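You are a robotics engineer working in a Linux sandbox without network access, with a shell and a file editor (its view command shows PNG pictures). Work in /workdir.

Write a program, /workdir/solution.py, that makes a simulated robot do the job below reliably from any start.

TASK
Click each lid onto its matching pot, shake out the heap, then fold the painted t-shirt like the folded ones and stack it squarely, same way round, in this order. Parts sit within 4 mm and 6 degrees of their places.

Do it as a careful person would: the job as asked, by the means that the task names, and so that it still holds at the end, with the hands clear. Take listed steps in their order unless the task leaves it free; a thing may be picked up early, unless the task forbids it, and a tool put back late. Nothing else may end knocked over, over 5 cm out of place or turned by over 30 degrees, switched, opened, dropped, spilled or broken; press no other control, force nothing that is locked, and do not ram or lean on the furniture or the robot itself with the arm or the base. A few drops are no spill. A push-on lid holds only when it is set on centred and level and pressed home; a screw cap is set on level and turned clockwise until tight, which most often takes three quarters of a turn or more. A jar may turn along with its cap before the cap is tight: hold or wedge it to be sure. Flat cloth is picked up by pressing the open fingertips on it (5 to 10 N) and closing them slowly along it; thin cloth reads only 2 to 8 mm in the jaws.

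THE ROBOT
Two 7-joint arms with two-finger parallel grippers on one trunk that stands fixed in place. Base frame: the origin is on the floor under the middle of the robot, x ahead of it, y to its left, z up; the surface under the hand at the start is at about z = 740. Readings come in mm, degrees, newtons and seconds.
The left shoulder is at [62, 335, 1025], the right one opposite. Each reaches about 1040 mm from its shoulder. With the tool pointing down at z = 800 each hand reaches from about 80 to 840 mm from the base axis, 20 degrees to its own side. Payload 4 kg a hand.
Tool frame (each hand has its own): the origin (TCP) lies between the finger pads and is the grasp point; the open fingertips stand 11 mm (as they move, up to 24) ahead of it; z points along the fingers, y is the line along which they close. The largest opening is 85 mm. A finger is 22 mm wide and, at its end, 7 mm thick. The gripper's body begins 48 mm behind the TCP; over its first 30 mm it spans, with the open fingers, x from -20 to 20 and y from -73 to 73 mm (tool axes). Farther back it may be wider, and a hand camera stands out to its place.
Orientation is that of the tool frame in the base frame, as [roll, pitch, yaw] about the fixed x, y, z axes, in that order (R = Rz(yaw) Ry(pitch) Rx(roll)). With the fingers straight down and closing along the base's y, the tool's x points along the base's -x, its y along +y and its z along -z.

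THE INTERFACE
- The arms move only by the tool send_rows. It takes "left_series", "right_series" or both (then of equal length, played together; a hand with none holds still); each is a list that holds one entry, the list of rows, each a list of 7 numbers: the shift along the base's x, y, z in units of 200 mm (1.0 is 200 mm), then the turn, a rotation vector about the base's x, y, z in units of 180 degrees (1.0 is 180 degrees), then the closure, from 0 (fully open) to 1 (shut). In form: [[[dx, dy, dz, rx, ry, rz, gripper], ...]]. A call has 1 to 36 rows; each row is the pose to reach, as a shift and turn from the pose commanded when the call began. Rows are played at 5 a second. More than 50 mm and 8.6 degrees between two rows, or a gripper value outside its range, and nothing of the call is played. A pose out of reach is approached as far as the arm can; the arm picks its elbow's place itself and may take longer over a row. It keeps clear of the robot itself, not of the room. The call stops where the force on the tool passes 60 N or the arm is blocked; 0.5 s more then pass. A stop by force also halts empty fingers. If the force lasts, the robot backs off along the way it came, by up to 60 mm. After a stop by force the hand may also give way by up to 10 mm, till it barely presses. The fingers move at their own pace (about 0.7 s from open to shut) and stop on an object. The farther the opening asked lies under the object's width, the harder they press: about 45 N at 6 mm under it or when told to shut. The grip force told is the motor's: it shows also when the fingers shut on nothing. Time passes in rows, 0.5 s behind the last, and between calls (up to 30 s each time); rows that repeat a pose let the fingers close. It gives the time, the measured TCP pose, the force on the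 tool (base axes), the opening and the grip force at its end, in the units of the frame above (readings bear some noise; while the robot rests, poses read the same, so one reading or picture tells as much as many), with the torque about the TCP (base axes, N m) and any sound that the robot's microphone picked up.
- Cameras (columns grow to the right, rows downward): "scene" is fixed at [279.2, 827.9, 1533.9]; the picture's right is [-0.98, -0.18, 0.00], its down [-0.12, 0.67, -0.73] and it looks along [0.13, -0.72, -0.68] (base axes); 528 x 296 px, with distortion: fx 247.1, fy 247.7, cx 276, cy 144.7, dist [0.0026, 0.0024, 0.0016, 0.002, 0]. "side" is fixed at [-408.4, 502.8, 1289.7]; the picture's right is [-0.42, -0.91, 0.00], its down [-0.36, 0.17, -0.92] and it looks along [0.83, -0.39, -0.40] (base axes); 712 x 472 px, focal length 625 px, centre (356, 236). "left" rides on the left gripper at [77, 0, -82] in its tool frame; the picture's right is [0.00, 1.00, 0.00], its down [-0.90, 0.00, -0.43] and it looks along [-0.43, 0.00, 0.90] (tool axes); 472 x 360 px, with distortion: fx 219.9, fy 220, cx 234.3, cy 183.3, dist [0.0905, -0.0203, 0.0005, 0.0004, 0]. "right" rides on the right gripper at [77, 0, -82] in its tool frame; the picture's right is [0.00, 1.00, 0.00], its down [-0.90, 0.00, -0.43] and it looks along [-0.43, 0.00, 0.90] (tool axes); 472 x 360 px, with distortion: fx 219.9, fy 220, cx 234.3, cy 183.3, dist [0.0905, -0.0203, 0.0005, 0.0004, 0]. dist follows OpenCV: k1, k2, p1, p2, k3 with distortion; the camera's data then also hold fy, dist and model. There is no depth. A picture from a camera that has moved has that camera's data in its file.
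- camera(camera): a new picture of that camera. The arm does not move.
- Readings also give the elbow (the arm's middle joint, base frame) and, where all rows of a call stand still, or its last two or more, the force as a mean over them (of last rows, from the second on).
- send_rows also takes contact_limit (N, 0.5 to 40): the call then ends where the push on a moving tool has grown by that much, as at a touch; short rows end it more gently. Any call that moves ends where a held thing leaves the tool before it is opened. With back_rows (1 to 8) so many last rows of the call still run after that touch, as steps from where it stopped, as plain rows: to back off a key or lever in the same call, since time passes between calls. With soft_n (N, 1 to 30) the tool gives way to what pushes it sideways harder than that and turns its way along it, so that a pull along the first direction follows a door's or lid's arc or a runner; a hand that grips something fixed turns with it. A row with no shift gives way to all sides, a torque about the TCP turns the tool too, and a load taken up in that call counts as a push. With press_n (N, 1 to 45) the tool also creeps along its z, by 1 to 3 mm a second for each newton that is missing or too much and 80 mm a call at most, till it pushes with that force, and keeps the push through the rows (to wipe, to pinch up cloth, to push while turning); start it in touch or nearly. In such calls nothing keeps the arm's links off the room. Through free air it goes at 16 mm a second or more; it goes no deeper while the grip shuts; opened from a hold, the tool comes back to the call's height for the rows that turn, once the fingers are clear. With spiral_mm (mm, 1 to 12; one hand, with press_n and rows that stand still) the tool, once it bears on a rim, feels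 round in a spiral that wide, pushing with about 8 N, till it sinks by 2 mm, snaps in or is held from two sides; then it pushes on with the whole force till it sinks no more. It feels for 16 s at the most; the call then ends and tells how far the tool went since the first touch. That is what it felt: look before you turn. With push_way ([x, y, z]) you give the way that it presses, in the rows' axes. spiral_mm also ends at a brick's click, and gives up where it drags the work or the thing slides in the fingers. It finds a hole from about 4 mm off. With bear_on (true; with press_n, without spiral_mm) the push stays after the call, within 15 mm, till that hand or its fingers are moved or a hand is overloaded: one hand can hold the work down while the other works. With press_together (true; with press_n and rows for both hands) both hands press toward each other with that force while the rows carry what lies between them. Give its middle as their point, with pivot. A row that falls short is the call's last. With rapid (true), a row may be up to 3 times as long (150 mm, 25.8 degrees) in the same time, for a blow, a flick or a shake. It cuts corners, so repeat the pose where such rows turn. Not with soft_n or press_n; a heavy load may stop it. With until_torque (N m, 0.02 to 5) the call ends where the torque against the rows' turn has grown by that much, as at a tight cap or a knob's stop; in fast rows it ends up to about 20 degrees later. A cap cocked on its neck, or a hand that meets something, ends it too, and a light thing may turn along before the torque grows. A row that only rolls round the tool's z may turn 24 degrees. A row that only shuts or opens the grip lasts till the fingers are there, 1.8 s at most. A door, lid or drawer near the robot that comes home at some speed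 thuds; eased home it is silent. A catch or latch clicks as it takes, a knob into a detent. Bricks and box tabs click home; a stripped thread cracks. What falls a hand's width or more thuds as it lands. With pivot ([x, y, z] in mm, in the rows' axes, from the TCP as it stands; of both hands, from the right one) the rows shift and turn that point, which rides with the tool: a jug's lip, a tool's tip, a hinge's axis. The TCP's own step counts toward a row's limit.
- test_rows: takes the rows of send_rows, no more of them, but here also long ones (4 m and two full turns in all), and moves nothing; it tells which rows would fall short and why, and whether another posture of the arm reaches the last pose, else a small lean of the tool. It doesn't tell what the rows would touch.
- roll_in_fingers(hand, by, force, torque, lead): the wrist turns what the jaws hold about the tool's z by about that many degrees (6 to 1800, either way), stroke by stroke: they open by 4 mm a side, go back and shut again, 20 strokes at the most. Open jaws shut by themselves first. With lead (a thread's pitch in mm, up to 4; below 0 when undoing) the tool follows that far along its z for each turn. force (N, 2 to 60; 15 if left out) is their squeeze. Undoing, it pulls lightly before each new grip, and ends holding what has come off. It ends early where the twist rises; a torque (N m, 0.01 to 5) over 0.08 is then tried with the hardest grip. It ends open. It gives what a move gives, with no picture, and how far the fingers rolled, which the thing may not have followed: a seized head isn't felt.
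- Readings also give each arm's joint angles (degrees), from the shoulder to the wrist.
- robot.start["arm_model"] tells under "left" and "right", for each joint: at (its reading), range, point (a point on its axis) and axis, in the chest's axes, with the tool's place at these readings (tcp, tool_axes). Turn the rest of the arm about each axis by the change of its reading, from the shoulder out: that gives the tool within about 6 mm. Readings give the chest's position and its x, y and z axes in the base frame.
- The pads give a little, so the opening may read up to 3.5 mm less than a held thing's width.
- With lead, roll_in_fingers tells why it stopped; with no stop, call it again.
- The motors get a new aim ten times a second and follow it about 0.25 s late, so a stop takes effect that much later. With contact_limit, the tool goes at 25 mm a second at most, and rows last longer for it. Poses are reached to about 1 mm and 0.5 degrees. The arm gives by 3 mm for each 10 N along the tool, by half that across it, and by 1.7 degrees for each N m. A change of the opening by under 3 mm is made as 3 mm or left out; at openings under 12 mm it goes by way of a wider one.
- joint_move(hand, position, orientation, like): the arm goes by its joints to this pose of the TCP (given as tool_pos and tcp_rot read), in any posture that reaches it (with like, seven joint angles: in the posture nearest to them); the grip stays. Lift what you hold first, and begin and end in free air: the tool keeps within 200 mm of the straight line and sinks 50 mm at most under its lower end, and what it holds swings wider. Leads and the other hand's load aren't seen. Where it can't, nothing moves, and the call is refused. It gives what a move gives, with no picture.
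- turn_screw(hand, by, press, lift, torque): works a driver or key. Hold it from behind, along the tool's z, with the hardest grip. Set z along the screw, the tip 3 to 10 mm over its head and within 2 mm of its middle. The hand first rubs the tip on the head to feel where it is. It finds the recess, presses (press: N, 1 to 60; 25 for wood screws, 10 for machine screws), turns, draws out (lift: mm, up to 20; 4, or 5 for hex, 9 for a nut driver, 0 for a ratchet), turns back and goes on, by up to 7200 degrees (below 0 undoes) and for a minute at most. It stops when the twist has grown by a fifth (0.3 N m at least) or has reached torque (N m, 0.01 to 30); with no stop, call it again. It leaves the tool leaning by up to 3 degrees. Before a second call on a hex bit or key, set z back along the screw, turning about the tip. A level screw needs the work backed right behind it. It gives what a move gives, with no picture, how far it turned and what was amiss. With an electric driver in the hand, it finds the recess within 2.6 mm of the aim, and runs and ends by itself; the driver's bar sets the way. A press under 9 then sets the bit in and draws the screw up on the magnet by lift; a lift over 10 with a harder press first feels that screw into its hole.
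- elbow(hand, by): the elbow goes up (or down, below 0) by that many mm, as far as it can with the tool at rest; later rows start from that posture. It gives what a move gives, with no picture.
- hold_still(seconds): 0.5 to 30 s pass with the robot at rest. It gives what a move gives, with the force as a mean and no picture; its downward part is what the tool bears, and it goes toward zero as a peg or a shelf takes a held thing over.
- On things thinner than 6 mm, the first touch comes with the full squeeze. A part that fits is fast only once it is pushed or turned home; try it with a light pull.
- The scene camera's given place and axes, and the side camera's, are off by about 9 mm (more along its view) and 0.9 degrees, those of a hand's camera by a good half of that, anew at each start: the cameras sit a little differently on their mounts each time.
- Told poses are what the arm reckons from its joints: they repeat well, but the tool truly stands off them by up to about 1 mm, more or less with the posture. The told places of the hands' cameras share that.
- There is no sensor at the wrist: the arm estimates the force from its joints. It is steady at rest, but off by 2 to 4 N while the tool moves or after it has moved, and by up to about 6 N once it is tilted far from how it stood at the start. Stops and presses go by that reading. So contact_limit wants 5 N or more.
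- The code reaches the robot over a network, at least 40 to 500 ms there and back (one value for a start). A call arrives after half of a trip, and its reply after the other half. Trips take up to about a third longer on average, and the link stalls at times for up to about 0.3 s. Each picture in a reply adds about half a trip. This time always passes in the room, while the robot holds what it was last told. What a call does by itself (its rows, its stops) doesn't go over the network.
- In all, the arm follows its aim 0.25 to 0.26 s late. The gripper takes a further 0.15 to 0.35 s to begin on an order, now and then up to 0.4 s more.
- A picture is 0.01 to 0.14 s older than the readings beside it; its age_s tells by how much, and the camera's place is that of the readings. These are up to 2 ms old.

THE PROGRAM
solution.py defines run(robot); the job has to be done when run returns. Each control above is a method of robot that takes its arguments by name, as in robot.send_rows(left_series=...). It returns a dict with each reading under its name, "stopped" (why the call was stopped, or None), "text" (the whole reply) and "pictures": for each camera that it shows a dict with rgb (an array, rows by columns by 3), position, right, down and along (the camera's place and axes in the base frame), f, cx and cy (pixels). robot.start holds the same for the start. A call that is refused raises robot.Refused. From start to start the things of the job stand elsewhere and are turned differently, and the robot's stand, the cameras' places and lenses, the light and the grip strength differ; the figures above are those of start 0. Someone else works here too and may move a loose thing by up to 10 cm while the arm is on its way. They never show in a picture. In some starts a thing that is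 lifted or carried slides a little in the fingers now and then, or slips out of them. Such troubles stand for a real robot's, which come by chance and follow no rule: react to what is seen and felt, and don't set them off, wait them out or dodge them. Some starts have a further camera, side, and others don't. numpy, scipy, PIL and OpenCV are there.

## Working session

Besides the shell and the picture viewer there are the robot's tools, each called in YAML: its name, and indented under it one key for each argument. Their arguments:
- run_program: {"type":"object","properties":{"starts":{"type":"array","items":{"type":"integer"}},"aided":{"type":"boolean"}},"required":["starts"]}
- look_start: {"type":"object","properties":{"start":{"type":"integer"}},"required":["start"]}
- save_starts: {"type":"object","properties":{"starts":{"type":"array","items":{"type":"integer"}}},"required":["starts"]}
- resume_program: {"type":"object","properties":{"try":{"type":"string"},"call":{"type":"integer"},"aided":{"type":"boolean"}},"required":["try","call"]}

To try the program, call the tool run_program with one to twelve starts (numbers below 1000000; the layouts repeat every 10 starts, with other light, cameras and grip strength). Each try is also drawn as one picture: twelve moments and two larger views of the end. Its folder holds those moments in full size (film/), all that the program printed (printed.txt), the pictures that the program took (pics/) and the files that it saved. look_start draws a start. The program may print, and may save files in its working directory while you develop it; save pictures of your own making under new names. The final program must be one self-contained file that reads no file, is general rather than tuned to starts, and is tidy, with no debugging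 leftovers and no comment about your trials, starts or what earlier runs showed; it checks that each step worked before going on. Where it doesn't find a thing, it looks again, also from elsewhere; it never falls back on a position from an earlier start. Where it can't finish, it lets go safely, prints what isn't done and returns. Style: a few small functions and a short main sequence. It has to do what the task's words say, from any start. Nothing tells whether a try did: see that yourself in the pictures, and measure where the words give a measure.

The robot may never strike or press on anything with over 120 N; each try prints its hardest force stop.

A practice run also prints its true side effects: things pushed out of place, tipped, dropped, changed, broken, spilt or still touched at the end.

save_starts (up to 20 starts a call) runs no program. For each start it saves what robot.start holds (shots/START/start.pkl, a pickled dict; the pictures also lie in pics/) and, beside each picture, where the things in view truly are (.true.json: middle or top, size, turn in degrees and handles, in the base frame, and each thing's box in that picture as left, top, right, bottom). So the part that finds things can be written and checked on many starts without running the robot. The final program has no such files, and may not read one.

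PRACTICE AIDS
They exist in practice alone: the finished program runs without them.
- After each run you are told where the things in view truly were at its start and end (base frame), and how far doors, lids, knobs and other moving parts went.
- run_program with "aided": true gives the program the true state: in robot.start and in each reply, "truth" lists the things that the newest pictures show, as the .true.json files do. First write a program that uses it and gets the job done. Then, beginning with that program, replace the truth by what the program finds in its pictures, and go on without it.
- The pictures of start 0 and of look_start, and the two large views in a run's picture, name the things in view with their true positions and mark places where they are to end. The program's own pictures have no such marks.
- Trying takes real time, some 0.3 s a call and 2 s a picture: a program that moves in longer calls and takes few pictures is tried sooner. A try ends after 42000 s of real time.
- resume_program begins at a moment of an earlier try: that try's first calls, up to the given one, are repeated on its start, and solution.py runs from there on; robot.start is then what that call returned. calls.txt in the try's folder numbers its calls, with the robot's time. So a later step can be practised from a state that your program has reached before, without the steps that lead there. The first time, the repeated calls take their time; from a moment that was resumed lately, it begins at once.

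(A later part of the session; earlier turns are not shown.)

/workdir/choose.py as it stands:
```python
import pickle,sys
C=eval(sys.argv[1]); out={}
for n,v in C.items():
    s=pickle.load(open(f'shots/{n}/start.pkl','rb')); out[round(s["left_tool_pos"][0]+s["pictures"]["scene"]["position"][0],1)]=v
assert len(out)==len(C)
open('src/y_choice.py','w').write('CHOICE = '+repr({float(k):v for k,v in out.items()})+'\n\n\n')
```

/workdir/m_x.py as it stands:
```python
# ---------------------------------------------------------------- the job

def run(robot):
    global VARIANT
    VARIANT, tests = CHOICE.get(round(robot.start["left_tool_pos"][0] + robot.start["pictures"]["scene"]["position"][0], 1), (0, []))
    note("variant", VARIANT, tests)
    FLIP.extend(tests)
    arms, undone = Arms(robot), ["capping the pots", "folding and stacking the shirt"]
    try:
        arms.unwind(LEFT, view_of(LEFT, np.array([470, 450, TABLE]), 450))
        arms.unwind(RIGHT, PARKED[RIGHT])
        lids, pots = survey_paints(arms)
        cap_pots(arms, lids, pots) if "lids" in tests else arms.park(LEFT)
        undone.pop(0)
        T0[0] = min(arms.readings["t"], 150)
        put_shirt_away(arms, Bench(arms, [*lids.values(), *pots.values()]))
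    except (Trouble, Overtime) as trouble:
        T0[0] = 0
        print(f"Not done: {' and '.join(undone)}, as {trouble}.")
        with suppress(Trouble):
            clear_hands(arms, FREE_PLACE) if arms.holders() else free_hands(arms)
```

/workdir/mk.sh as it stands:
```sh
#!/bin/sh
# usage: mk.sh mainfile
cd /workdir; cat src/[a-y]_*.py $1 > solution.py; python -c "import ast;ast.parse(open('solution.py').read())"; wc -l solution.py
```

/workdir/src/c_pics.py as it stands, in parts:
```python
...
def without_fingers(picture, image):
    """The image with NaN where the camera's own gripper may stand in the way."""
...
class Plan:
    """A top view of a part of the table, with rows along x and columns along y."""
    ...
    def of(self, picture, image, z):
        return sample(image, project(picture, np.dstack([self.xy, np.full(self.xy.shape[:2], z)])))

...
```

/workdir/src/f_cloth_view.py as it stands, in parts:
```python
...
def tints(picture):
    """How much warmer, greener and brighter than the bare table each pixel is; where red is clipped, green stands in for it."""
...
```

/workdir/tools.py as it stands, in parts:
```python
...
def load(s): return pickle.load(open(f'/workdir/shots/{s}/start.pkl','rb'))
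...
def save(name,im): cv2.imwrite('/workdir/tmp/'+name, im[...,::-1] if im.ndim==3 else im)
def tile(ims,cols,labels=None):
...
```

save_starts:
  starts: [120,121,122,123,124,125,126,127,128,129,130,131,132,133,134,135,136,137,138,139]

```text
shots/120: start.pkl, pics/000_scene.true.json, pics/000_right.true.json, pics/000_left.true.json, pics/000_side.true.json
shots/121: start.pkl, pics/000_scene.true.json, pics/000_right.true.json, pics/000_left.true.json, pics/000_side.true.json
shots/122: start.pkl, pics/000_scene.true.json, pics/000_right.true.json, pics/000_left.true.json, pics/000_side.true.json
shots/123: start.pkl, pics/000_scene.true.json, pics/000_right.true.json, pics/000_left.true.json, pics/000_side.true.json
shots/124: start.pkl, pics/000_scene.true.json, pics/000_right.true.json, pics/000_left.true.json, pics/000_side.true.json
shots/125: start.pkl, pics/000_scene.true.json, pics/000_right.true.json, pics/000_left.true.json, pics/000_side.true.json
shots/126: start.pkl, pics/000_scene.true.json, pics/000_right.true.json, pics/000_left.true.json, pics/000_side.true.json
shots/127: start.pkl, pics/000_scene.true.json, pics/000_right.true.json, pics/000_left.true.json, pics/000_side.true.json
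shots/128: start.pkl, pics/000_scene.true.json, pics/000_right.true.json, pics/000_left.true.json, pics/000_side.true.json
shots/129: start.pkl, pics/000_scene.true.json, pics/000_right.true.json, pics/000_left.true.json, pics/000_side.true.json
shots/130: start.pkl, pics/000_scene.true.json, pics/000_right.true.json, pics/000_left.true.json, pics/000_side.true.json
shots/131: start.pkl, pics/000_scene.true.json, pics/000_right.true.json, pics/000_left.true.json, pics/000_side.true.json
shots/132: start.pkl, pics/000_scene.true.json, pics/000_right.true.json, pics/000_left.true.json, pics/000_side.true.json
shots/133: start.pkl, pics/000_scene.true.json, pics/000_right.true.json, pics/000_left.true.json, pics/000_side.true.json
shots/134: start.pkl, pics/000_scene.true.json, pics/000_right.true.json, pics/000_left.true.json, pics/000_side.true.json
shots/135: start.pkl, pics/000_scene.true.json, pics/000_right.true.json, pics/000_left.true.json, pics/000_side.true.json
shots/136: start.pkl, pics/000_scene.true.json, pics/000_right.true.json, pics/000_left.true.json, pics/000_side.true.json
shots/137: start.pkl, pics/000_scene.true.json, pics/000_right.true.json, pics/000_left.true.json, pics/000_side.true.json
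shots/138: start.pkl, pics/000_scene.true.json, pics/000_right.true.json, pics/000_left.true.json, pics/000_side.true.json
shots/139: start.pkl, pics/000_scene.true.json, pics/000_right.true.json, pics/000_left.true.json, pics/000_side.true.json
```

```bash
cd /workdir && cat > lt.py <<'EOF'
from v import *
T=Plan((330,-480),(980,480),10); R=[]
for s in sorted(int(x) for x in os.listdir('shots')):
    st=load(s)
    for h in ('left','right'):
        p=dict(st['pictures'][h],gap=85)
        v=T.of(p,without_fingers(p,p['rgb']),740); v=v[np.isfinite(v[...,0])]
        if len(v)<200: continue
        L=np.log(v+4); w=L[:,0]-L[:,2]; k=w>np.percentile(w,80)-0.2
        g=p['rgb'].astype(np.float32); lw=np.log(cv2.GaussianBlur(g,(0,0),0.6)+4); lw=lw[...,0]-lw[...,2]; n=T.of(p,np.abs(lw-cv2.GaussianBlur(lw,(0,0),2)),740)
        R.append((s,h,np.percentile(v[k,1],90).round(),np.median(w[k]).round(2),(v[k,0]>248).mean().round(2),np.nanmedian(n).round(4)))
for name,key in (('bright',lambda r:-r[2]),('dark',lambda r:r[2]),('cold',lambda r:r[3]),('warm',lambda r:-r[3]),('noisy',lambda r:-r[5])):
    print(name,' | '.join(' '.join(map(str,r)) for r in sorted(R,key=key)[:7]))
top=sorted(R,key=lambda r:-r[2])[:8]+sorted(R,key=lambda r:r[2])[:4]
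ims=[];lab=[]
for r in top:
    p=dict(load(r[0])['pictures'][r[1]],gap=85); w,g,_=tints(p)
    ims+=[p['rgb'][::2,::2],cv2.applyColorMap(np.uint8(np.clip(-np.nan_to_num(w)*600,0,255)),cv2.COLORMAP_JET)[::2,::2,::-1]]; lab+=[f'{r[0]}{r[1][0]}']*2
save('a.png',tile(ims,6,lab))
EOF
python lt.py
```

```text
bright 5 left 228.0 0.28 0.14 0.005 | 8 right 220.0 0.46 0.28 0.0078 | 67 right 220.0 0.4 0.13 0.0061 | 125 left 218.0 0.29 0.01 0.005 | 107 left 217.0 0.47 0.37 0.0062 | 4 right 213.0 0.32 0.03 0.0063 | 100 right 211.0 0.36 0.08 0.0065
dark 73 right 133.0 0.37 0.0 0.0072 | 133 right 135.0 0.46 0.0 0.0071 | 54 right 142.0 0.45 0.0 0.0051 | 104 left 143.0 0.34 0.0 0.007 | 59 right 145.0 0.45 0.0 0.0089 | 120 right 145.0 0.42 0.0 0.0073 | 121 right 145.0 0.52 0.0 0.0068
cold 139 right 199.0 0.18 0.0 0.0051 | 138 left 158.0 0.24 0.0 0.0069 | 57 left 161.0 0.25 0.0 0.0056 | 3 left 191.0 0.26 0.0 0.0058 | 9 left 169.0 0.26 0.0 0.0065 | 110 left 187.0 0.26 0.0 0.006 | 47 right 176.0 0.27 0.0 0.0077
warm 68 left 168.0 0.62 0.0 0.0082 | 15 left 201.0 0.57 0.24 0.0071 | 130 right 180.0 0.54 0.0 0.0071 | 131 left 157.0 0.54 0.0 0.0072 | 116 left 208.0 0.53 0.31 0.0065 | 83 left 164.0 0.52 0.0 0.0066 | 119 left 187.0 0.52 0.0 0.0084
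noisy 131 right 166.0 0.48 0.0 0.0101 | 83 right 190.0 0.5 0.0 0.0097 | 76 right 165.0 0.45 0.0 0.0095 | 60 right 180.0 0.31 0.0 0.0092 | 103 left 148.0 0.42 0.0 0.0092 | 135 right 169.0 0.37 0.0 0.0092 | 46 right 175.0 0.39 0.0 0.009
```

View /workdir/tmp/a.png

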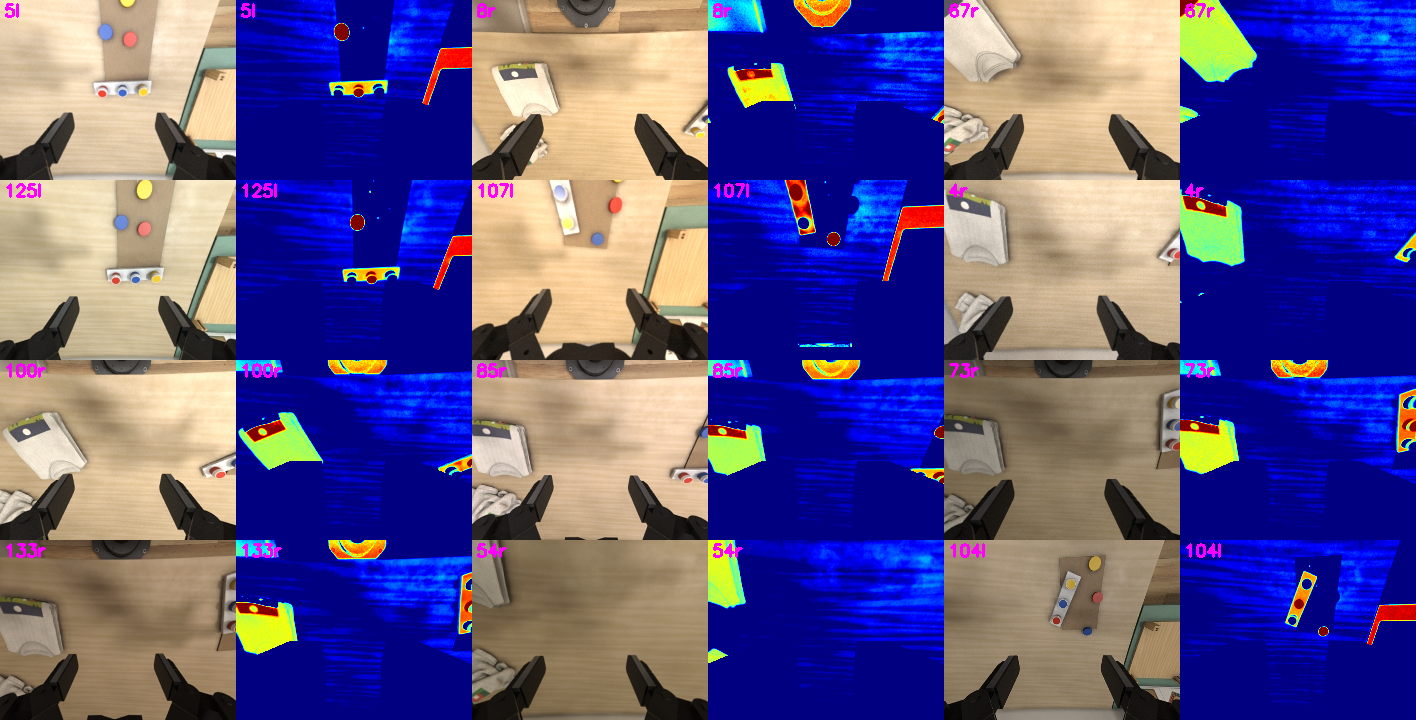

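```bash
cd /workdir && python choose.py "{5:(3,['lids']),107:(1,['lids']),116:(2,['lids','unflat']),8:(3,['hem left']),139:(1,['tips right','redo']),133:(0,['redo']),131:(3,['redo']),100:(1,['halve right']),104:(2,['tuck-1 right']),138:(3,['halve left']),125:(1,['left tip']),112:(2,['one right'])}" && ./mk.sh m_x.py && V=1 timeout 250 python dry_cloth.py 8 2>&1 | tail -40 | cut -c1-220; timeout 200 python dry_lids.py 1 7 2>&1 | tail -8; python -m pyflakes solution.py 2>&1 | head
```

```text
1490 solution.py
   2886 ('pinch', 6999.699999999554, ('left', [372.0, 153.0, 763.0, 45.0, 0.0, 0.0, 36.0], [0.0, 0.0, 9.3], 3, [0.0, 0.0, 0.0]), None)
   2886 ('span', (570.1334807161276))
   2892 ('view', 7015.4999999995525, (5881.25), (74556.25))
   2898 ('pinch', 7027.399999999551, ('left', [370.0, 152.0, 763.0, 47.0, 0.0, 0.0, 36.0], [0.0, 0.0, 9.3], 3, [0.0, 0.0, 0.0]), None)
   2906 ('pinch', 7047.899999999549, ('right', [525.0, 28.0, 763.0, -41.0, 0.0, -0.0, 36.0], [0.0, 0.0, 9.3], 3, [0.0, 0.0, 0.0]), None)
   2906 ('span', (332.63453615388))
   2915 ('pinch', 7071.0999999995465, ('left', [372.0, 153.0, 763.0, 45.0, 0.0, 0.0, 36.0], [0.0, 0.0, 9.3], 3, [0.0, 0.0, 0.0]), None)
   2915 ('span', (570.1334807161276))
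   2921 ('view', 7086.899999999545, (5881.25), (74556.25))
   2922 ('unwound', 'right', 7088.7999999995445, [5.0, -0.8, -0.4, 94.6, 0.9, 76.3, -5.5])
   2928 ('pinch', 7099.299999999544, ('left', [370.0, 152.0, 763.0, 47.0, 0.0, 0.0, 36.0], [0.0, 0.0, 9.3], 3, [0.0, 0.0, 0.0]), None)
   2936 ('pinch', 7119.799999999542, ('right', [525.0, 28.0, 763.0, -41.0, 0.0, -0.0, 36.0], [0.0, 0.0, 9.3], 3, [0.0, 0.0, 0.0]), None)
   2936 ('span', (332.63453615388))
   2945 ('pinch', 7142.999999999539, ('left', [372.0, 153.0, 763.0, 45.0, 0.0, 0.0, 36.0], [0.0, 0.0, 9.3], 3, [0.0, 0.0, 0.0]), None)
   2945 ('span', (570.1334807161276))
   2951 ('view', 7158.799999999537, (5881.25), (74556.25))
   2957 ('pinch', 7170.699999999536, ('left', [370.0, 152.0, 763.0, 47.0, 0.0, 0.0, 36.0], [0.0, 0.0, 9.3], 3, [0.0, 0.0, 0.0]), None)
   2965 ('pinch', 7191.199999999534, ('right', [525.0, 28.0, 763.0, -41.0, 0.0, -0.0, 36.0], [0.0, 0.0, 9.3], 3, [0.0, 0.0, 0.0]), None)
   2965 ('span', (332.63453615388))
   2974 ('pinch', 7214.399999999531, ('left', [372.0, 153.0, 763.0, 45.0, 0.0, 0.0, 36.0], [0.0, 0.0, 9.3], 3, [0.0, 0.0, 0.0]), None)
   2974 ('span', (570.1334807161276))
   2980 ('view', 7230.19999999953, (5881.25), (74556.25))
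   2981 ('unwound', 'right', 7232.099999999529, [5.0, -0.8, -0.4, 94.6, 0.9, 76.3, -5.5])
   2987 ('pinch', 7242.599999999528, ('left', [370.0, 152.0, 763.0, 47.0, 0.0, 0.0, 36.0], [0.0, 0.0, 9.3], 3, [0.0, 0.0, 0.0]), None)
   2995 ('pinch', 7263.0999999995265, ('right', [525.0, 28.0, 763.0, -41.0, 0.0, -0.0, 36.0], [0.0, 0.0, 9.3], 3, [0.0, 0.0, 0.0]), None)
   2995 ('span', (332.63453615388))
   3004 ('pinch', 7286.299999999524, ('left', [372.0, 153.0, 763.0, 45.0, 0.0, 0.0, 36.0], [0.0, 0.0, 9.3], 3, [0.0, 0.0, 0.0]), None)
   3004 ('span', (570.1334807161276))
   3010 ('view', 7302.099999999522, (5881.25), (74556.25))
   3016 ('pinch', 7313.999999999521, ('left', [370.0, 152.0, 763.0, 47.0, 0.0, 0.0, 36.0], [0.0, 0.0, 9.3], 3, [0.0, 0.0, 0.0]), None)
   3024 ('pinch', 7334.499999999519, ('right', [525.0, 28.0, 763.0, -41.0, 0.0, -0.0, 36.0], [0.0, 0.0, 9.3], 3, [0.0, 0.0, 0.0]), None)
   3024 ('span', (332.63453615388))
   3033 ('pinch', 7357.699999999516, ('left', [372.0, 153.0, 763.0, 45.0, 0.0, 0.0, 36.0], [0.0, 0.0, 9.3], 3, [0.0, 0.0, 0.0]), None)
   3033 ('span', (570.1334807161276))
   3038 ('TROUBLE', 'the shirt does not come to lie flat')
   3040 ('unwound', 'left', 7374.999999999515, [-39.5, 4.1, -0.2, 90.3, 1.5, 71.5, 39.0])
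   3042 ('TROUBLE', 'the shirt does not come to lie squarely on the pile')
Not done: folding and stacking the shirt, as the shirt does not come to lie squarely on the pile.
   3044 ('unwound', 'right', 7380.999999999514, [5.0, -0.8, -0.4, 94.6, 0.9, 76.3, -5.5])
t 7385.2999999995145 cpu 109.32980680465698
== start 1 [[428.0, 469.0, 758.0], [370.0, 520.0, 756.0], [531.0, 447.0, 758.0], [339.0, 331.0, 785.0], [470.0, 365.0, 790.0], [404.0, 348.0, 788.0]]
39 grasp right (75, -30) 37.5 [0.0, 0.0, 0.0] [405.0, -244.0, 1250.0]
t 227.0999999999999
== start 7 [[394.0, 453.0, 757.0], [325.0, 451.0, 758.0], [486.0, 403.0, 759.0], [303.0, 292.0, 790.0], [437.0, 315.0, 790.0], [370.0, 303.0, 790.0]]
39 grasp right (75, -30) 37.5 [0.0, 0.0, 0.0] [405.0, -244.0, 1250.0]
t 227.49999999999991
python3.13: No module named pyflakes
```

```bash
cd /workdir && ./mk.sh m_x.py && wc -l solution.py && (V=1 timeout 250 python dry_cloth.py 3 | head -60)
```

```text
1490 solution.py
1490 solution.py
== start 3
   0 ('unwound', 'left', 0.0, [-16.4, 16.2, -0.1, 77.3, 0.0, 86.5, 16.3])
   0 ('unwound', 'right', 0.0, [5.0, -0.8, -0.4, 94.6, 0.9, 76.3, -5.5])
   5 ('packet', 'pile', 8.5, array([ 464., -335.]), (-6.1), 189, 230, (783.2), array([-1., 79.]))
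   5 ('bench', (30.0), (-620.0))
   7 ('view', 13.799999999999999, (0.0), (28381.25))
!! right elbow 12 [ 385. -487. 1181.]
!! right elbow 13 [ 422. -491. 1164.]
!! right elbow 14 [ 423. -491. 1164.]
   14 ('pinch', 28.799999999999994, ('right', [721.0, -546.0, 763.0, 121.0, -0.0, 0.0, 36.0], [0.0, 0.0, 9.3], 3, [0.0, 0.0, 0.0]), None)
!! right elbow 15 [ 423. -491. 1164.]
!! right elbow 16 [ 239. -488. 1190.]
   22 ('pinch', 50.30000000000001, ('left', [704.0, 121.0, 763.0, 25.0, 0.0, 0.0, 36.0], [0.0, 0.0, 9.3], 3, [0.0, 0.0, 0.0]), None)
   22 ('span', (411.3763202310043))
   28 ('view', 65.70000000000002, (6012.5), (106937.5))
   28 ('flat?', np.float32(9.5), array([ 585., -158.]), -97, (193.0), -59, 0, array([175.,  98.]))
   31 ('pinch', 72.60000000000004, ('left', [499.0, 135.0, 763.0, 3.0, 0.0, 0.0, 36.0], [0.0, 0.0, 9.3], 3, [0.0, 0.0, 0.0]), ('right', [514.0, -121.0, 763.0, 3.0, 0.0, 0.0, 36.0], [0.0, 0.0, 9.3], 3, [0.0,
   36 ('view', 87.30000000000005, (5943.75), (142581.25))
   36 ('flat?', np.float32(1.9), array([788.,  30.]), 2, (440.0), 2, 151, array([ -1., 240.]))
   40 ('pinch', 97.10000000000008, ('left', [378.0, -74.0, 765.0, 2.0, 20.0, 1.0, 36.0], [-1.1, 18.0, 9.2], 3, [0.0, 0.0, 0.0]), ('right', [744.0, -59.0, 764.0, 2.0, 8.0, 0.0, 36.0], [-0.8, 18.0, 9.3], 3, [
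   44 ('fold', 106.9000000000001, [[-3, -3, -2, -1, -3, -2, -1, 0, 1, 1, 0, 1, 2, 2, 3, 4, 3, 3]], 6, 440)
   47 ('pinch', 115.20000000000012, ('left', [367.0, 108.0, 765.0, 1.0, 20.0, 0.0, 36.0], [-0.2, -18.0, 9.2], 3, [0.0, 0.0, 0.0]), ('right', [728.0, 112.0, 765.0, 19.0, 21.0, 7.0, 36.0], [5.4, -17.2, 9.2], 
   51 ('fold', 125.20000000000013, [[1, 1, 2, 0, 0, 0, 1, 1, 2, 2, 0, 1, 1, 1, 2, 2, 0, 1], [3, 4, 4, 2, 2, 2, 0, 0, 0, -2, -2, -2, -4, -4, -6, -6, -6, -8]], 0, 434)
   55 ('packet', 'pile', 134.0000000000001, array([ 464., -335.]), (-6.1), 189, 230, (783.2), array([-1., 79.]))
   58 ('pinch', 142.2000000000001, ('left', [533.0, 90.0, 753.0, 92.0, 1.0, -24.0, 85.0], [42.3, 7.0, 20.7], 3, [0.0, 0.0, 0.0]), ('right', [538.0, -51.0, 750.0, -88.0, 0.0, -0.0, 85.0], [42.5, 1.4, 21.9], 
   63 ('unwound', 'left', 159.10000000000005, [-39.5, 4.1, -0.2, 90.3, 1.5, 71.5, 39.0])
   65 ('packet', 'final', 163.80000000000004, array([ 463., -336.]), (-6.2), 191, 231, (781.4), array([ 1., 78.]))
   65 ('square?', array([1., 1.]), array([2., 0.]), -2, [[0.0, 0.0, -0.0, 0.0, 1.0, 1.0, 1.0], [0.0, 0.0, -0.0, -0.0, -0.0, 1.0, 0.0]])
   67 ('view', 168.70000000000002, (5943.75), (74693.75))
   73 ('pinch', 180.59999999999994, ('left', [370.0, 77.0, 763.0, 47.0, 0.0, 0.0, 36.0], [0.0, 0.0, 9.3], 3, [0.0, 0.0, 0.0]), None)
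   81 ('pinch', 201.29999999999984, ('right', [376.0, -51.0, 763.0, -53.0, 0.0, -0.0, 36.0], [0.0, 0.0, 9.3], 3, [0.0, 0.0, 0.0]), None)
   81 ('span', (491.2808546545895))
   87 ('view', 216.8999999999998, (5943.75), (74693.75))
   93 ('pinch', 228.79999999999973, ('left', [370.0, 77.0, 763.0, 47.0, 0.0, 0.0, 36.0], [0.0, 0.0, 9.3], 3, [0.0, 0.0, 0.0]), None)
   101 ('pinch', 249.49999999999963, ('right', [376.0, -51.0, 763.0, -53.0, 0.0, -0.0, 36.0], [0.0, 0.0, 9.3], 3, [0.0, 0.0, 0.0]), None)
   101 ('span', (491.2808546545895))
   107 ('view', 265.09999999999957, (5943.75), (74693.75))
   113 ('pinch', 276.9999999999995, ('left', [370.0, 77.0, 763.0, 47.0, 0.0, 0.0, 36.0], [0.0, 0.0, 9.3], 3, [0.0, 0.0, 0.0]), None)
   121 ('pinch', 297.69999999999936, ('right', [376.0, -51.0, 763.0, -53.0, 0.0, -0.0, 36.0], [0.0, 0.0, 9.3], 3, [0.0, 0.0, 0.0]), None)
   121 ('span', (491.2808546545895))
   127 ('view', 313.2999999999993, (5943.75), (74693.75))
   133 ('pinch', 325.1999999999992, ('left', [370.0, 77.0, 763.0, 47.0, 0.0, 0.0, 36.0], [0.0, 0.0, 9.3], 3, [0.0, 0.0, 0.0]), None)
   141 ('pinch', 345.89999999999907, ('right', [376.0, -51.0, 763.0, -53.0, 0.0, -0.0, 36.0], [0.0, 0.0, 9.3], 3, [0.0, 0.0, 0.0]), None)
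   141 ('span', (491.2808546545895))
   147 ('view', 361.499999999999, (5943.75), (74693.75))
   148 ('unwound', 'right', 363.39999999999895, [5.0, -0.8, -0.4, 94.6, 0.9, 76.3, -5.5])
   154 ('pinch', 373.8999999999989, ('left', [370.0, 77.0, 763.0, 47.0, 0.0, 0.0, 36.0], [0.0, 0.0, 9.3], 3, [0.0, 0.0, 0.0]), None)
   162 ('pinch', 394.5999999999988, ('right', [376.0, -51.0, 763.0, -53.0, 0.0, -0.0, 36.0], [0.0, 0.0, 9.3], 3, [0.0, 0.0, 0.0]), None)
   162 ('span', (491.2808546545895))
   168 ('view', 410.1999999999987, (5943.75), (74693.75))
   174 ('pinch', 422.0999999999986, ('left', [370.0, 77.0, 763.0, 47.0, 0.0, 0.0, 36.0], [0.0, 0.0, 9.3], 3, [0.0, 0.0, 0.0]), None)
   182 ('pinch', 442.7999999999985, ('right', [376.0, -51.0, 763.0, -53.0, 0.0, -0.0, 36.0], [0.0, 0.0, 9.3], 3, [0.0, 0.0, 0.0]), None)
   182 ('span', (491.2808546545895))
   188 ('view', 458.3999999999984, (5943.75), (74693.75))
   194 ('pinch', 470.2999999999983, ('left', [370.0, 77.0, 763.0, 47.0, 0.0, 0.0, 36.0], [0.0, 0.0, 9.3], 3, [0.0, 0.0, 0.0]), None)
   202 ('pinch', 490.9999999999982, ('right', [376.0, -51.0, 763.0, -53.0, 0.0, -0.0, 36.0], [0.0, 0.0, 9.3], 3, [0.0, 0.0, 0.0]), None)
   202 ('span', (491.2808546545895))
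   208 ('view', 506.5999999999981, (5943.75), (74693.75))
   209 ('unwound', 'right', 508.49999999999807, [5.0, -0.8, -0.4, 94.6, 0.9, 76.3, -5.5])
   215 ('pinch', 518.9999999999983, ('left', [370.0, 77.0, 763.0, 47.0, 0.0, 0.0, 36.0], [0.0, 0.0, 9.3], 3, [0.0, 0.0, 0.0]), None)Traceback (most recent call last):
  File "/workdir/dry_cloth.py", line 46, in <module>
    t0=time.time(); print('== start',n); m.run(f); print('t',f.r['t'],'cpu',time.time()-t0)
                                         ~~~~~^^^
  File "/workdir/solution.py", line 1485, in run
    put_shirt_away(arms, Bench(arms, [*lids.values(), *pots.values()]))
    ~~~~~~~~~~~~~~^^^^^^^^^^^^^^^^^^^^^^^^^^^^^^^^^^^^^^^^^^^^^^^^^^^^^
  File "/workdir/solution.py", line 1369, in put_shirt_away
    frame, strip = fold_sides(arms, bench, spread_shirt(arms, bench))
                                           ~~~~~~~~~~~~^^^^^^^^^^^^^
  File "/workdir/solution.py", line 1241, in spread_shirt
    open_by(arms, bench, shirt, tips)
    ~~~~~~~^^^^^^^^^^^^^^^^^^^^^^^^^^
  File "/workdir/solution.py", line 1121, in open_by
    pinch_tips(arms, bench, shirt, tips)
    ~~~~~~~~~~^^^^^^^^^^^^^^^^^^^^^^^^^^
  File "/workdir/solution.py", line 1054, in pinch_tips
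    pinch(arms, goals, forces=[7])
    ~~~~~^^^^^^^^^^^^^^^^^^^^^^^^^
  File "/workdir/solution.py", line 889, in pinch
    note("pinch", arms.readings["t"], *[(h, g.round().tolist(), (arms.at(h) - g)[:3].round(1).tolist(), arms.gap(h), arms.readings[h + "_force"]) for h, g in goals.items() if h in empty], arms.readings["stopped"])
    ~~~~^^^^^^^^^^^^^^^^^^^^^^^^^^^^^^^^^^^^^^^^^^^^^^^^^^^^^^^^^^^^^^^^^^^^^^^^^^^^^^^^^^^^^^^^^^^^^^^^^^^^^^^^^^^^^^^^^^^^^^^^^^^^^^^^^^^^^^^^^^^^^^^^^^^^^^^^^^^^^^^^^^^^^^^^^^^^^^^^^^^^^^^^^^^^^^^^^^^^^^^^^^^^^
  File "/workdir/dry_cloth.py", line 42, in note
    if a[0] in('TROUBLE','square?') or a[0] in('bench','view','pinch','packet','fold','flat?','span','unwound') and os.environ.get('V'): print('  ',f.n,str(a).replace('np.float64','')[:200])
                                                                                                                                         ~~~~~^^^^^^^^^^^^^^^^^^^^^^^^^^^^^^^^^^^^^^^^^^^^^^^^
BrokenPipeError: [Errno 32] Broken pipe
```

```bash
cd /workdir && cat src/a_head.py src/b_arms.py src/c_pics.py
```

```text
"""Cap the paint pots, shake out the t-shirt, fold it and stack it on the pile.

Lengths are in mm and angles in degrees, in the base frame. A hand's pose is the array
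[x, y, z, yaw, lean_x, lean_y, gap]: the tool points down, is turned by yaw (at 0 its
camera is on the far side and it closes along y), then leans to point toward (lean_x, lean_y).
"""
from contextlib import suppress

import cv2
import numpy as np
from scipy import ndimage
from scipy.optimize import least_squares
from scipy.spatial.transform import Rotation

TABLE = 740.0
LEFT, RIGHT = HANDS = ("left", "right")
SIDE, OTHER = {LEFT: 1, RIGHT: -1}, {LEFT: RIGHT, RIGHT: LEFT}
SHOULDER = {LEFT: np.array([62.0, 335.0, 1025.0]), RIGHT: np.array([62.0, -335.0, 1025.0])}
UPPER_ARM, FOREARM, WRIST_BACK, WRIST_RANGE, WRIST_BEND = 421.0, 314.0, 310.0, (256.0, 700.0), 106.0
CAMERA_IN_TOOL = np.array([77.0, 0.0, -82.0])
OPEN = 85.0


class Trouble(Exception):
    """A step did not work."""


# ---------------------------------------------------------------- geometry

def unit(v):
    return np.asarray(v, float) / max(np.linalg.norm(v), 1e-9)


def heading(degrees):
    return np.array([np.cos(np.radians(degrees)), np.sin(np.radians(degrees))])


def bearing(v):
    return np.degrees(np.arctan2(v[1], v[0]))


def turned(points, degrees):
    c, s = heading(degrees)
    return np.asarray(points, float) @ np.array([[c, s], [-s, c]])


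def nearest_turn(degrees, wanted, period=360):
    return wanted + (degrees - wanted + period / 2) % period - period / 2


def tilt(lean):
    return Rotation.from_rotvec([lean[1], -lean[0], 0], degrees=True)


def attitude(yaw, lean):
    return tilt(lean) * Rotation.from_euler("xz", [180, yaw], degrees=True)


def pose(place, yaw=0.0, lean=(0, 0), gap=OPEN):
    return np.array([*place, yaw, *lean, gap], float)


def pose_of(place, rotation, gap):
    way = rotation.apply([0, 0, 1.0])
    lean = unit(way[:2]) * np.degrees(np.arccos(np.clip(-way[2], -1, 1)))
    return pose(place, bearing((tilt(lean).inv() * rotation).apply([1.0, 0, 0])), lean, gap)


def but(old, by=(0, 0, 0), **changes):
    """A pose like `old`, shifted and with the named entries replaced."""
    entries = dict(x=0, y=1, z=2, xy=slice(0, 2), yaw=3, lean=slice(4, 6), gap=6)
    new = old.copy()
    for name, value in changes.items():
        new[entries[name]] = value
    new[:3] += by
    return new


def pointing(lean):
    down, level = heading(np.hypot(*lean))
    return np.r_[level * unit(lean), -down]


def tip_ahead(gap):
    """How far the fingertips stand ahead of the TCP at this opening."""
    return np.sqrt(57 ** 2 - (gap / 2 - 5) ** 2) - 32.6


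def overreach(hand, place, lean):
    """By how much the wrist would be too far out or too bent (above 0), or too near the shoulder (below 0)."""
    way = pointing(lean)
    wrist = place - WRIST_BACK * way - SHOULDER[hand]
    reach = np.linalg.norm(wrist)
    droop = np.arccos(np.clip((reach ** 2 + FOREARM ** 2 - UPPER_ARM ** 2) / (2 * reach * FOREARM), -1, 1))
    slope = np.arcsin(wrist[2] / reach) - droop
    bend = np.degrees(np.arccos(np.clip(way @ np.r_[np.cos(slope) * unit(wrist[:2]), np.sin(slope)], -1, 1)))
    return reach - np.clip(reach, *WRIST_RANGE) + 4 * max(0, bend - WRIST_BEND)


def reachable_lean(hand, place, lean=(0, 0)):
    """The lean nearest to the wanted one that keeps the wrist within easy reach."""
    lean, outward = np.array(lean, float), unit((place - SHOULDER[hand])[:2])
    for _ in range(60):
        excess = overreach(hand, place, lean)
        if abs(excess) < 1 or np.hypot(*lean) > 90:
            break
        lean += outward * np.clip(excess / 8, -5, 5)
    return lean


def reachable(hand, goal):
    return but(goal, lean=reachable_lean(hand, goal[:3], goal[4:6]))


def view_of(hand, target, distance, yaw=0.0, lean=(0, 0)):
    """A pose that shows the target in the part of the picture that the fingers leave free."""
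    for _ in range(3):
        turn = attitude(yaw, lean)
        place = target - turn.apply(distance * np.array([-0.18, 0, 0.983]) + CAMERA_IN_TOOL)
        lean = reachable_lean(hand, place, lean)
    return pose(place, yaw, lean)


# ---------------------------------------------------------------- the arms

PARKED = {LEFT: pose([380, 600, 1120], 0, (10, 10)), RIGHT: pose([420, -300, 1120], 0, (10, 0))}


class Arms:
    """Moves the hands through poses and takes their pictures."""

    def __init__(self, robot):
        self.robot, self.readings = robot, robot.start
        self.grip = {hand: OPEN if self.gap(hand) > 80 else 0.0 for hand in HANDS}
        self.heard = []
        self.mounts = {hand: np.zeros(6) for hand in HANDS}

    def gap(self, hand):
        return self.readings[hand + "_finger_gap"]

    def holders(self):
        """The hands that are shut on cloth."""
        return [hand for hand in HANDS if self.grip[hand] == 0 and self.gap(hand) > 1.2]

    def rotation(self, hand):
        return Rotation.from_euler("xyz", self.readings[hand + "_tcp_rot"], degrees=True)

    def at(self, hand):
        return pose_of(self.readings[hand + "_tool_pos"], self.rotation(hand), self.grip[hand])

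    def order(self, control, **arguments):
        try:
            self.readings = getattr(self.robot, control)(**arguments)
        except self.robot.Refused as refusal:
            raise Trouble(f"the robot refused a move: {refusal}")

    def play(self, rows, **options):
        """Send poses as rows, 36 to a call; returns why the robot stopped, or None."""
        for first in range(0, len(next(iter(rows.values()))), 36):
            series, grips = {}, {}
            for hand, poses in rows.items():
                place, undo, poses = self.at(hand)[:3], self.rotation(hand).inv(), poses[first:first + 36]
                series[hand + "_series"] = [[np.r_[(p[:3] - place) / 200, (attitude(p[3], p[4:6]) * undo).as_rotvec() / np.pi,
                                                   1 - p[6] / OPEN].tolist() for p in poses]]
                grips[hand] = poses[-1][6]
            self.order("send_rows", **series, **options)
            self.grip.update(grips)
            self.heard += [line for line in self.readings["text"].splitlines() if line.startswith("heard")]
            if self.readings["stopped"]:
                return self.readings["stopped"]

    def move(self, ways, step=45, **options):
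        """Lead each hand through its poses, the hands in step, by at most `step` mm a row."""
        ways = {hand: [self.at(hand)] + [reachable(hand, p) for p in np.atleast_2d(way)] for hand, way in ways.items()}
        legs, rapid = max(map(len, ways.values())) - 1, bool(np.max(step) > 45)
        rows = {hand: [] for hand in ways}
        for leg, pace in enumerate(np.broadcast_to(step, legs)):
            ends = {hand: (way[min(leg, len(way) - 1)], way[min(leg + 1, len(way) - 1)]) for hand, way in ways.items()}
            count = max(max(np.linalg.norm((b - a)[:3]) / pace, np.linalg.norm((b - a)[3:6]) / (16 if rapid else 5.5), 1)
                        for a, b in ends.values())
            for hand, (a, b) in ends.items():
                rows[hand] += [reachable(hand, but(p, gap=b[6])) for p in np.linspace(a, b, int(np.ceil(count)) + 1)[1:]]
        stop = self.play(rows, rapid=rapid, **options)
        if not options:
            self.settle({hand: way[-1] for hand, way in ways.items()}, stop)
        return stop

    def settle(self, goals, stop):
        """Make up what a hand that started under load fell short by; anything worse is trouble."""
        missed = max(np.linalg.norm(self.at(hand)[:3] - goal[:3]) for hand, goal in goals.items())
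        if stop or missed > 45:
            raise Trouble(f"a hand did not get where it was sent: {stop or 'out of reach'} {missed} {goals}")
        if missed > 10:
            note("short", missed, goals)
            self.play({hand: [goal] for hand, goal in goals.items()}, rapid=True)

    def raise_elbow(self, hand):
        """Bring an elbow that has swung out back over the line from shoulder to wrist."""
        now = self.at(hand)
        sideways = unit(np.cross([0, 0, 1], now[:3] - WRIST_BACK * pointing(now[4:6]) - SHOULDER[hand]))
        swing = (self.readings[hand + "_elbow"] - SHOULDER[hand]) @ sideways
        note("elbow", hand, round(swing), self.readings[hand + "_elbow"], now.round().tolist(), self.readings[hand + "_joint angles"])
        if abs(swing) > 130 or (hand == RIGHT and swing < -55):
            with suppress(Trouble):
                self.order("elbow", hand=hand, by=200)
            note("raised", self.readings[hand + "_elbow"], self.readings["t"])

    def twist(self, hand):
        """How far the upper arm has wound itself up."""
        return abs(self.readings[hand + "_joint angles"][2])

    def unwind(self, hand, goal):
        """Go to a pose in the posture that has the elbow on top and leaves the wrist free to turn both ways."""
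        way = bearing(goal[:3] - SHOULDER[hand])
        with suppress(Trouble):
            self.order("joint_move", hand=hand, position=goal[:3].tolist(),
                       orientation=attitude(goal[3], goal[4:6]).as_euler("xyz", degrees=True).tolist(),
                       like=[float(-SIDE[hand] * way), 25, 0, 75, 0, 60, float(SIDE[hand] * (way - goal[3]))])
        note("unwound", hand, self.readings["t"], self.readings[hand + "_joint angles"])

    def travel(self, ways, clear=TABLE + 190, step=90):
        """Go quickly to a pose, over everything that stands on the table; a stretched arm needs longer to brake."""
        def raised(low):
            return but(low, z=max(low[2], clear))

        for hand, goal in ways.items():
            if hand == RIGHT and goal[1] < -200 and self.twist(hand) > 25:  # wound up, it would swing its elbow at the wall
                self.move({hand: raised(self.at(hand))})
                self.unwind(hand, reachable(hand, raised(goal)))
            self.raise_elbow(hand)
        stretched = any(np.linalg.norm(goal[:3] - SHOULDER[hand]) > 800 for hand, goal in ways.items())
        self.move({hand: [raised(self.at(hand)), raised(goal), goal] for hand, goal in ways.items()},
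                  np.minimum(step, [90, 60, 25]) if stretched else step)

    def park(self, hand):
        self.travel({hand: PARKED[hand]})
        if self.twist(hand) > 60:
            self.unwind(hand, PARKED[hand])

    def picture(self, hand):
        self.robot.hold_still(seconds=0.5)
        picture = self.robot.camera(camera=hand)["pictures"][hand]
        return remounted(dict(picture, hand=hand, gap=self.gap(hand)), self.mounts[hand])

    def look(self, hand, target, distance, yaw=0.0, lean=(0, 0), clear=TABLE + 190):
        self.travel({hand: view_of(hand, target, distance, yaw, lean)}, clear)
        return self.picture(hand)


# ---------------------------------------------------------------- pictures

def remounted(picture, mount):
    """The picture with its camera shifted (mm) and turned (degrees) in its own axes."""
    axes = np.array([picture["right"], picture["down"], picture["along"]])
    right, down, along = Rotation.from_rotvec(mount[3:], degrees=True).as_matrix().T @ axes
    return dict(picture, position=picture["position"] + mount[:3] @ axes, right=right, down=down, along=along)


def project(picture, points):
    """The pixels of points in the base frame; far off the picture for what it cannot show."""
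    offset = points - picture["position"]
    depth = np.maximum(offset @ picture["along"], 1e-3)
    x, y = offset @ picture["right"] / depth, offset @ picture["down"] / depth
    k1, k2, p1, p2, _ = picture["dist"]
    r2 = x * x + y * y
    grow = 1 + k1 * r2 + k2 * r2 * r2
    u = picture["f"] * (x * grow + 2 * p1 * x * y + p2 * (r2 + 2 * x * x)) + picture["cx"]
    v = picture["fy"] * (y * grow + p1 * (r2 + 2 * y * y) + 2 * p2 * x * y) + picture["cy"]
    return np.where((r2 < 2.5)[..., None], np.stack([u, v], -1), -1e4)


def rays_of(picture, pixels):
    """Unit vectors from the camera through these pixels."""
    lens = np.array([[picture["f"], 0, picture["cx"]], [0, picture["fy"], picture["cy"]], [0, 0, 1]])
    flat = cv2.undistortPoints(np.float64(pixels).reshape(-1, 1, 2), lens, np.array(picture["dist"]))[:, 0]
    rays = flat @ [picture["right"], picture["down"]] + picture["along"]
    return rays / np.linalg.norm(rays, axis=1, keepdims=True)


def sample(image, pixels):
    """The image's values at these pixels, NaN outside it."""
    pixels = pixels.astype(np.float32)
    return cv2.remap(image, pixels[..., 0], pixels[..., 1], cv2.INTER_LINEAR, borderValue=[np.nan] * 4)


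def without_fingers(picture, image):
    """The image with NaN where the camera's own gripper may stand in the way."""
    hidden = np.zeros(image.shape[:2], np.uint8)
    for side in (-1, 1):
        slide = (OPEN - picture["gap"]) / 2
        finger = np.array([[13, 39 - slide, tip_ahead(picture["gap"]) + 4], [-16, 39 - slide, tip_ahead(picture["gap"]) + 4],
                           [13, 56 - slide, tip_ahead(picture["gap"]) + 4], [-16, 39 - slide, -25], [16, 66 - slide, -15],
                           [22, 80 - slide / 2, -35], [22, 80, -62], [22, 20, -62], [-16, 20, -50]]) * [1, side, 1]
        offset = finger - CAMERA_IN_TOOL
        depth = offset @ [-0.43, 0, 0.90]
        pixels = np.column_stack([offset[:, 1], offset @ [-0.90, 0, -0.43]]) / depth[:, None]
        pixels = pixels * picture["f"] * 1.04 + [picture["cx"], picture["cy"]]
        cv2.fillConvexPoly(hidden, cv2.convexHull(pixels.astype(np.int32)), 1)
    hidden[-12:] = 1
    image = image.astype(np.float32)
    image[cv2.dilate(hidden, np.ones((23, 23), np.uint8)) > 0] = np.nan
    return image


class Plan:
    """A top view of a part of the table, with rows along x and columns along y."""

    def __init__(self, low, high, step=2.0):
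        self.low, self.step = np.array(low, float), step
        self.xy = np.dstack(np.mgrid[low[0]:high[0]:step, low[1]:high[1]:step])

    def of(self, picture, image, z):
        return sample(image, project(picture, np.dstack([self.xy, np.full(self.xy.shape[:2], z)])))

    def place(self, cells):
        return self.low + self.step * np.asarray(cells, float)

    def best(self, values):
        return self.place(np.unravel_index(np.argmax(values), values.shape))

    def at(self, values, places):
        cells = (np.asarray(places) - self.low) / self.step
        return ndimage.map_coordinates(values, np.moveaxis(cells, -1, 0), order=1, mode="nearest")


def mean_of_views(maps):
    """The mean over the views that show each cell, and the number of these views."""
    count = np.isfinite(maps).sum(0)
    return (np.nansum(maps, 0) / np.maximum(count, 1)).astype(np.float32), count
```

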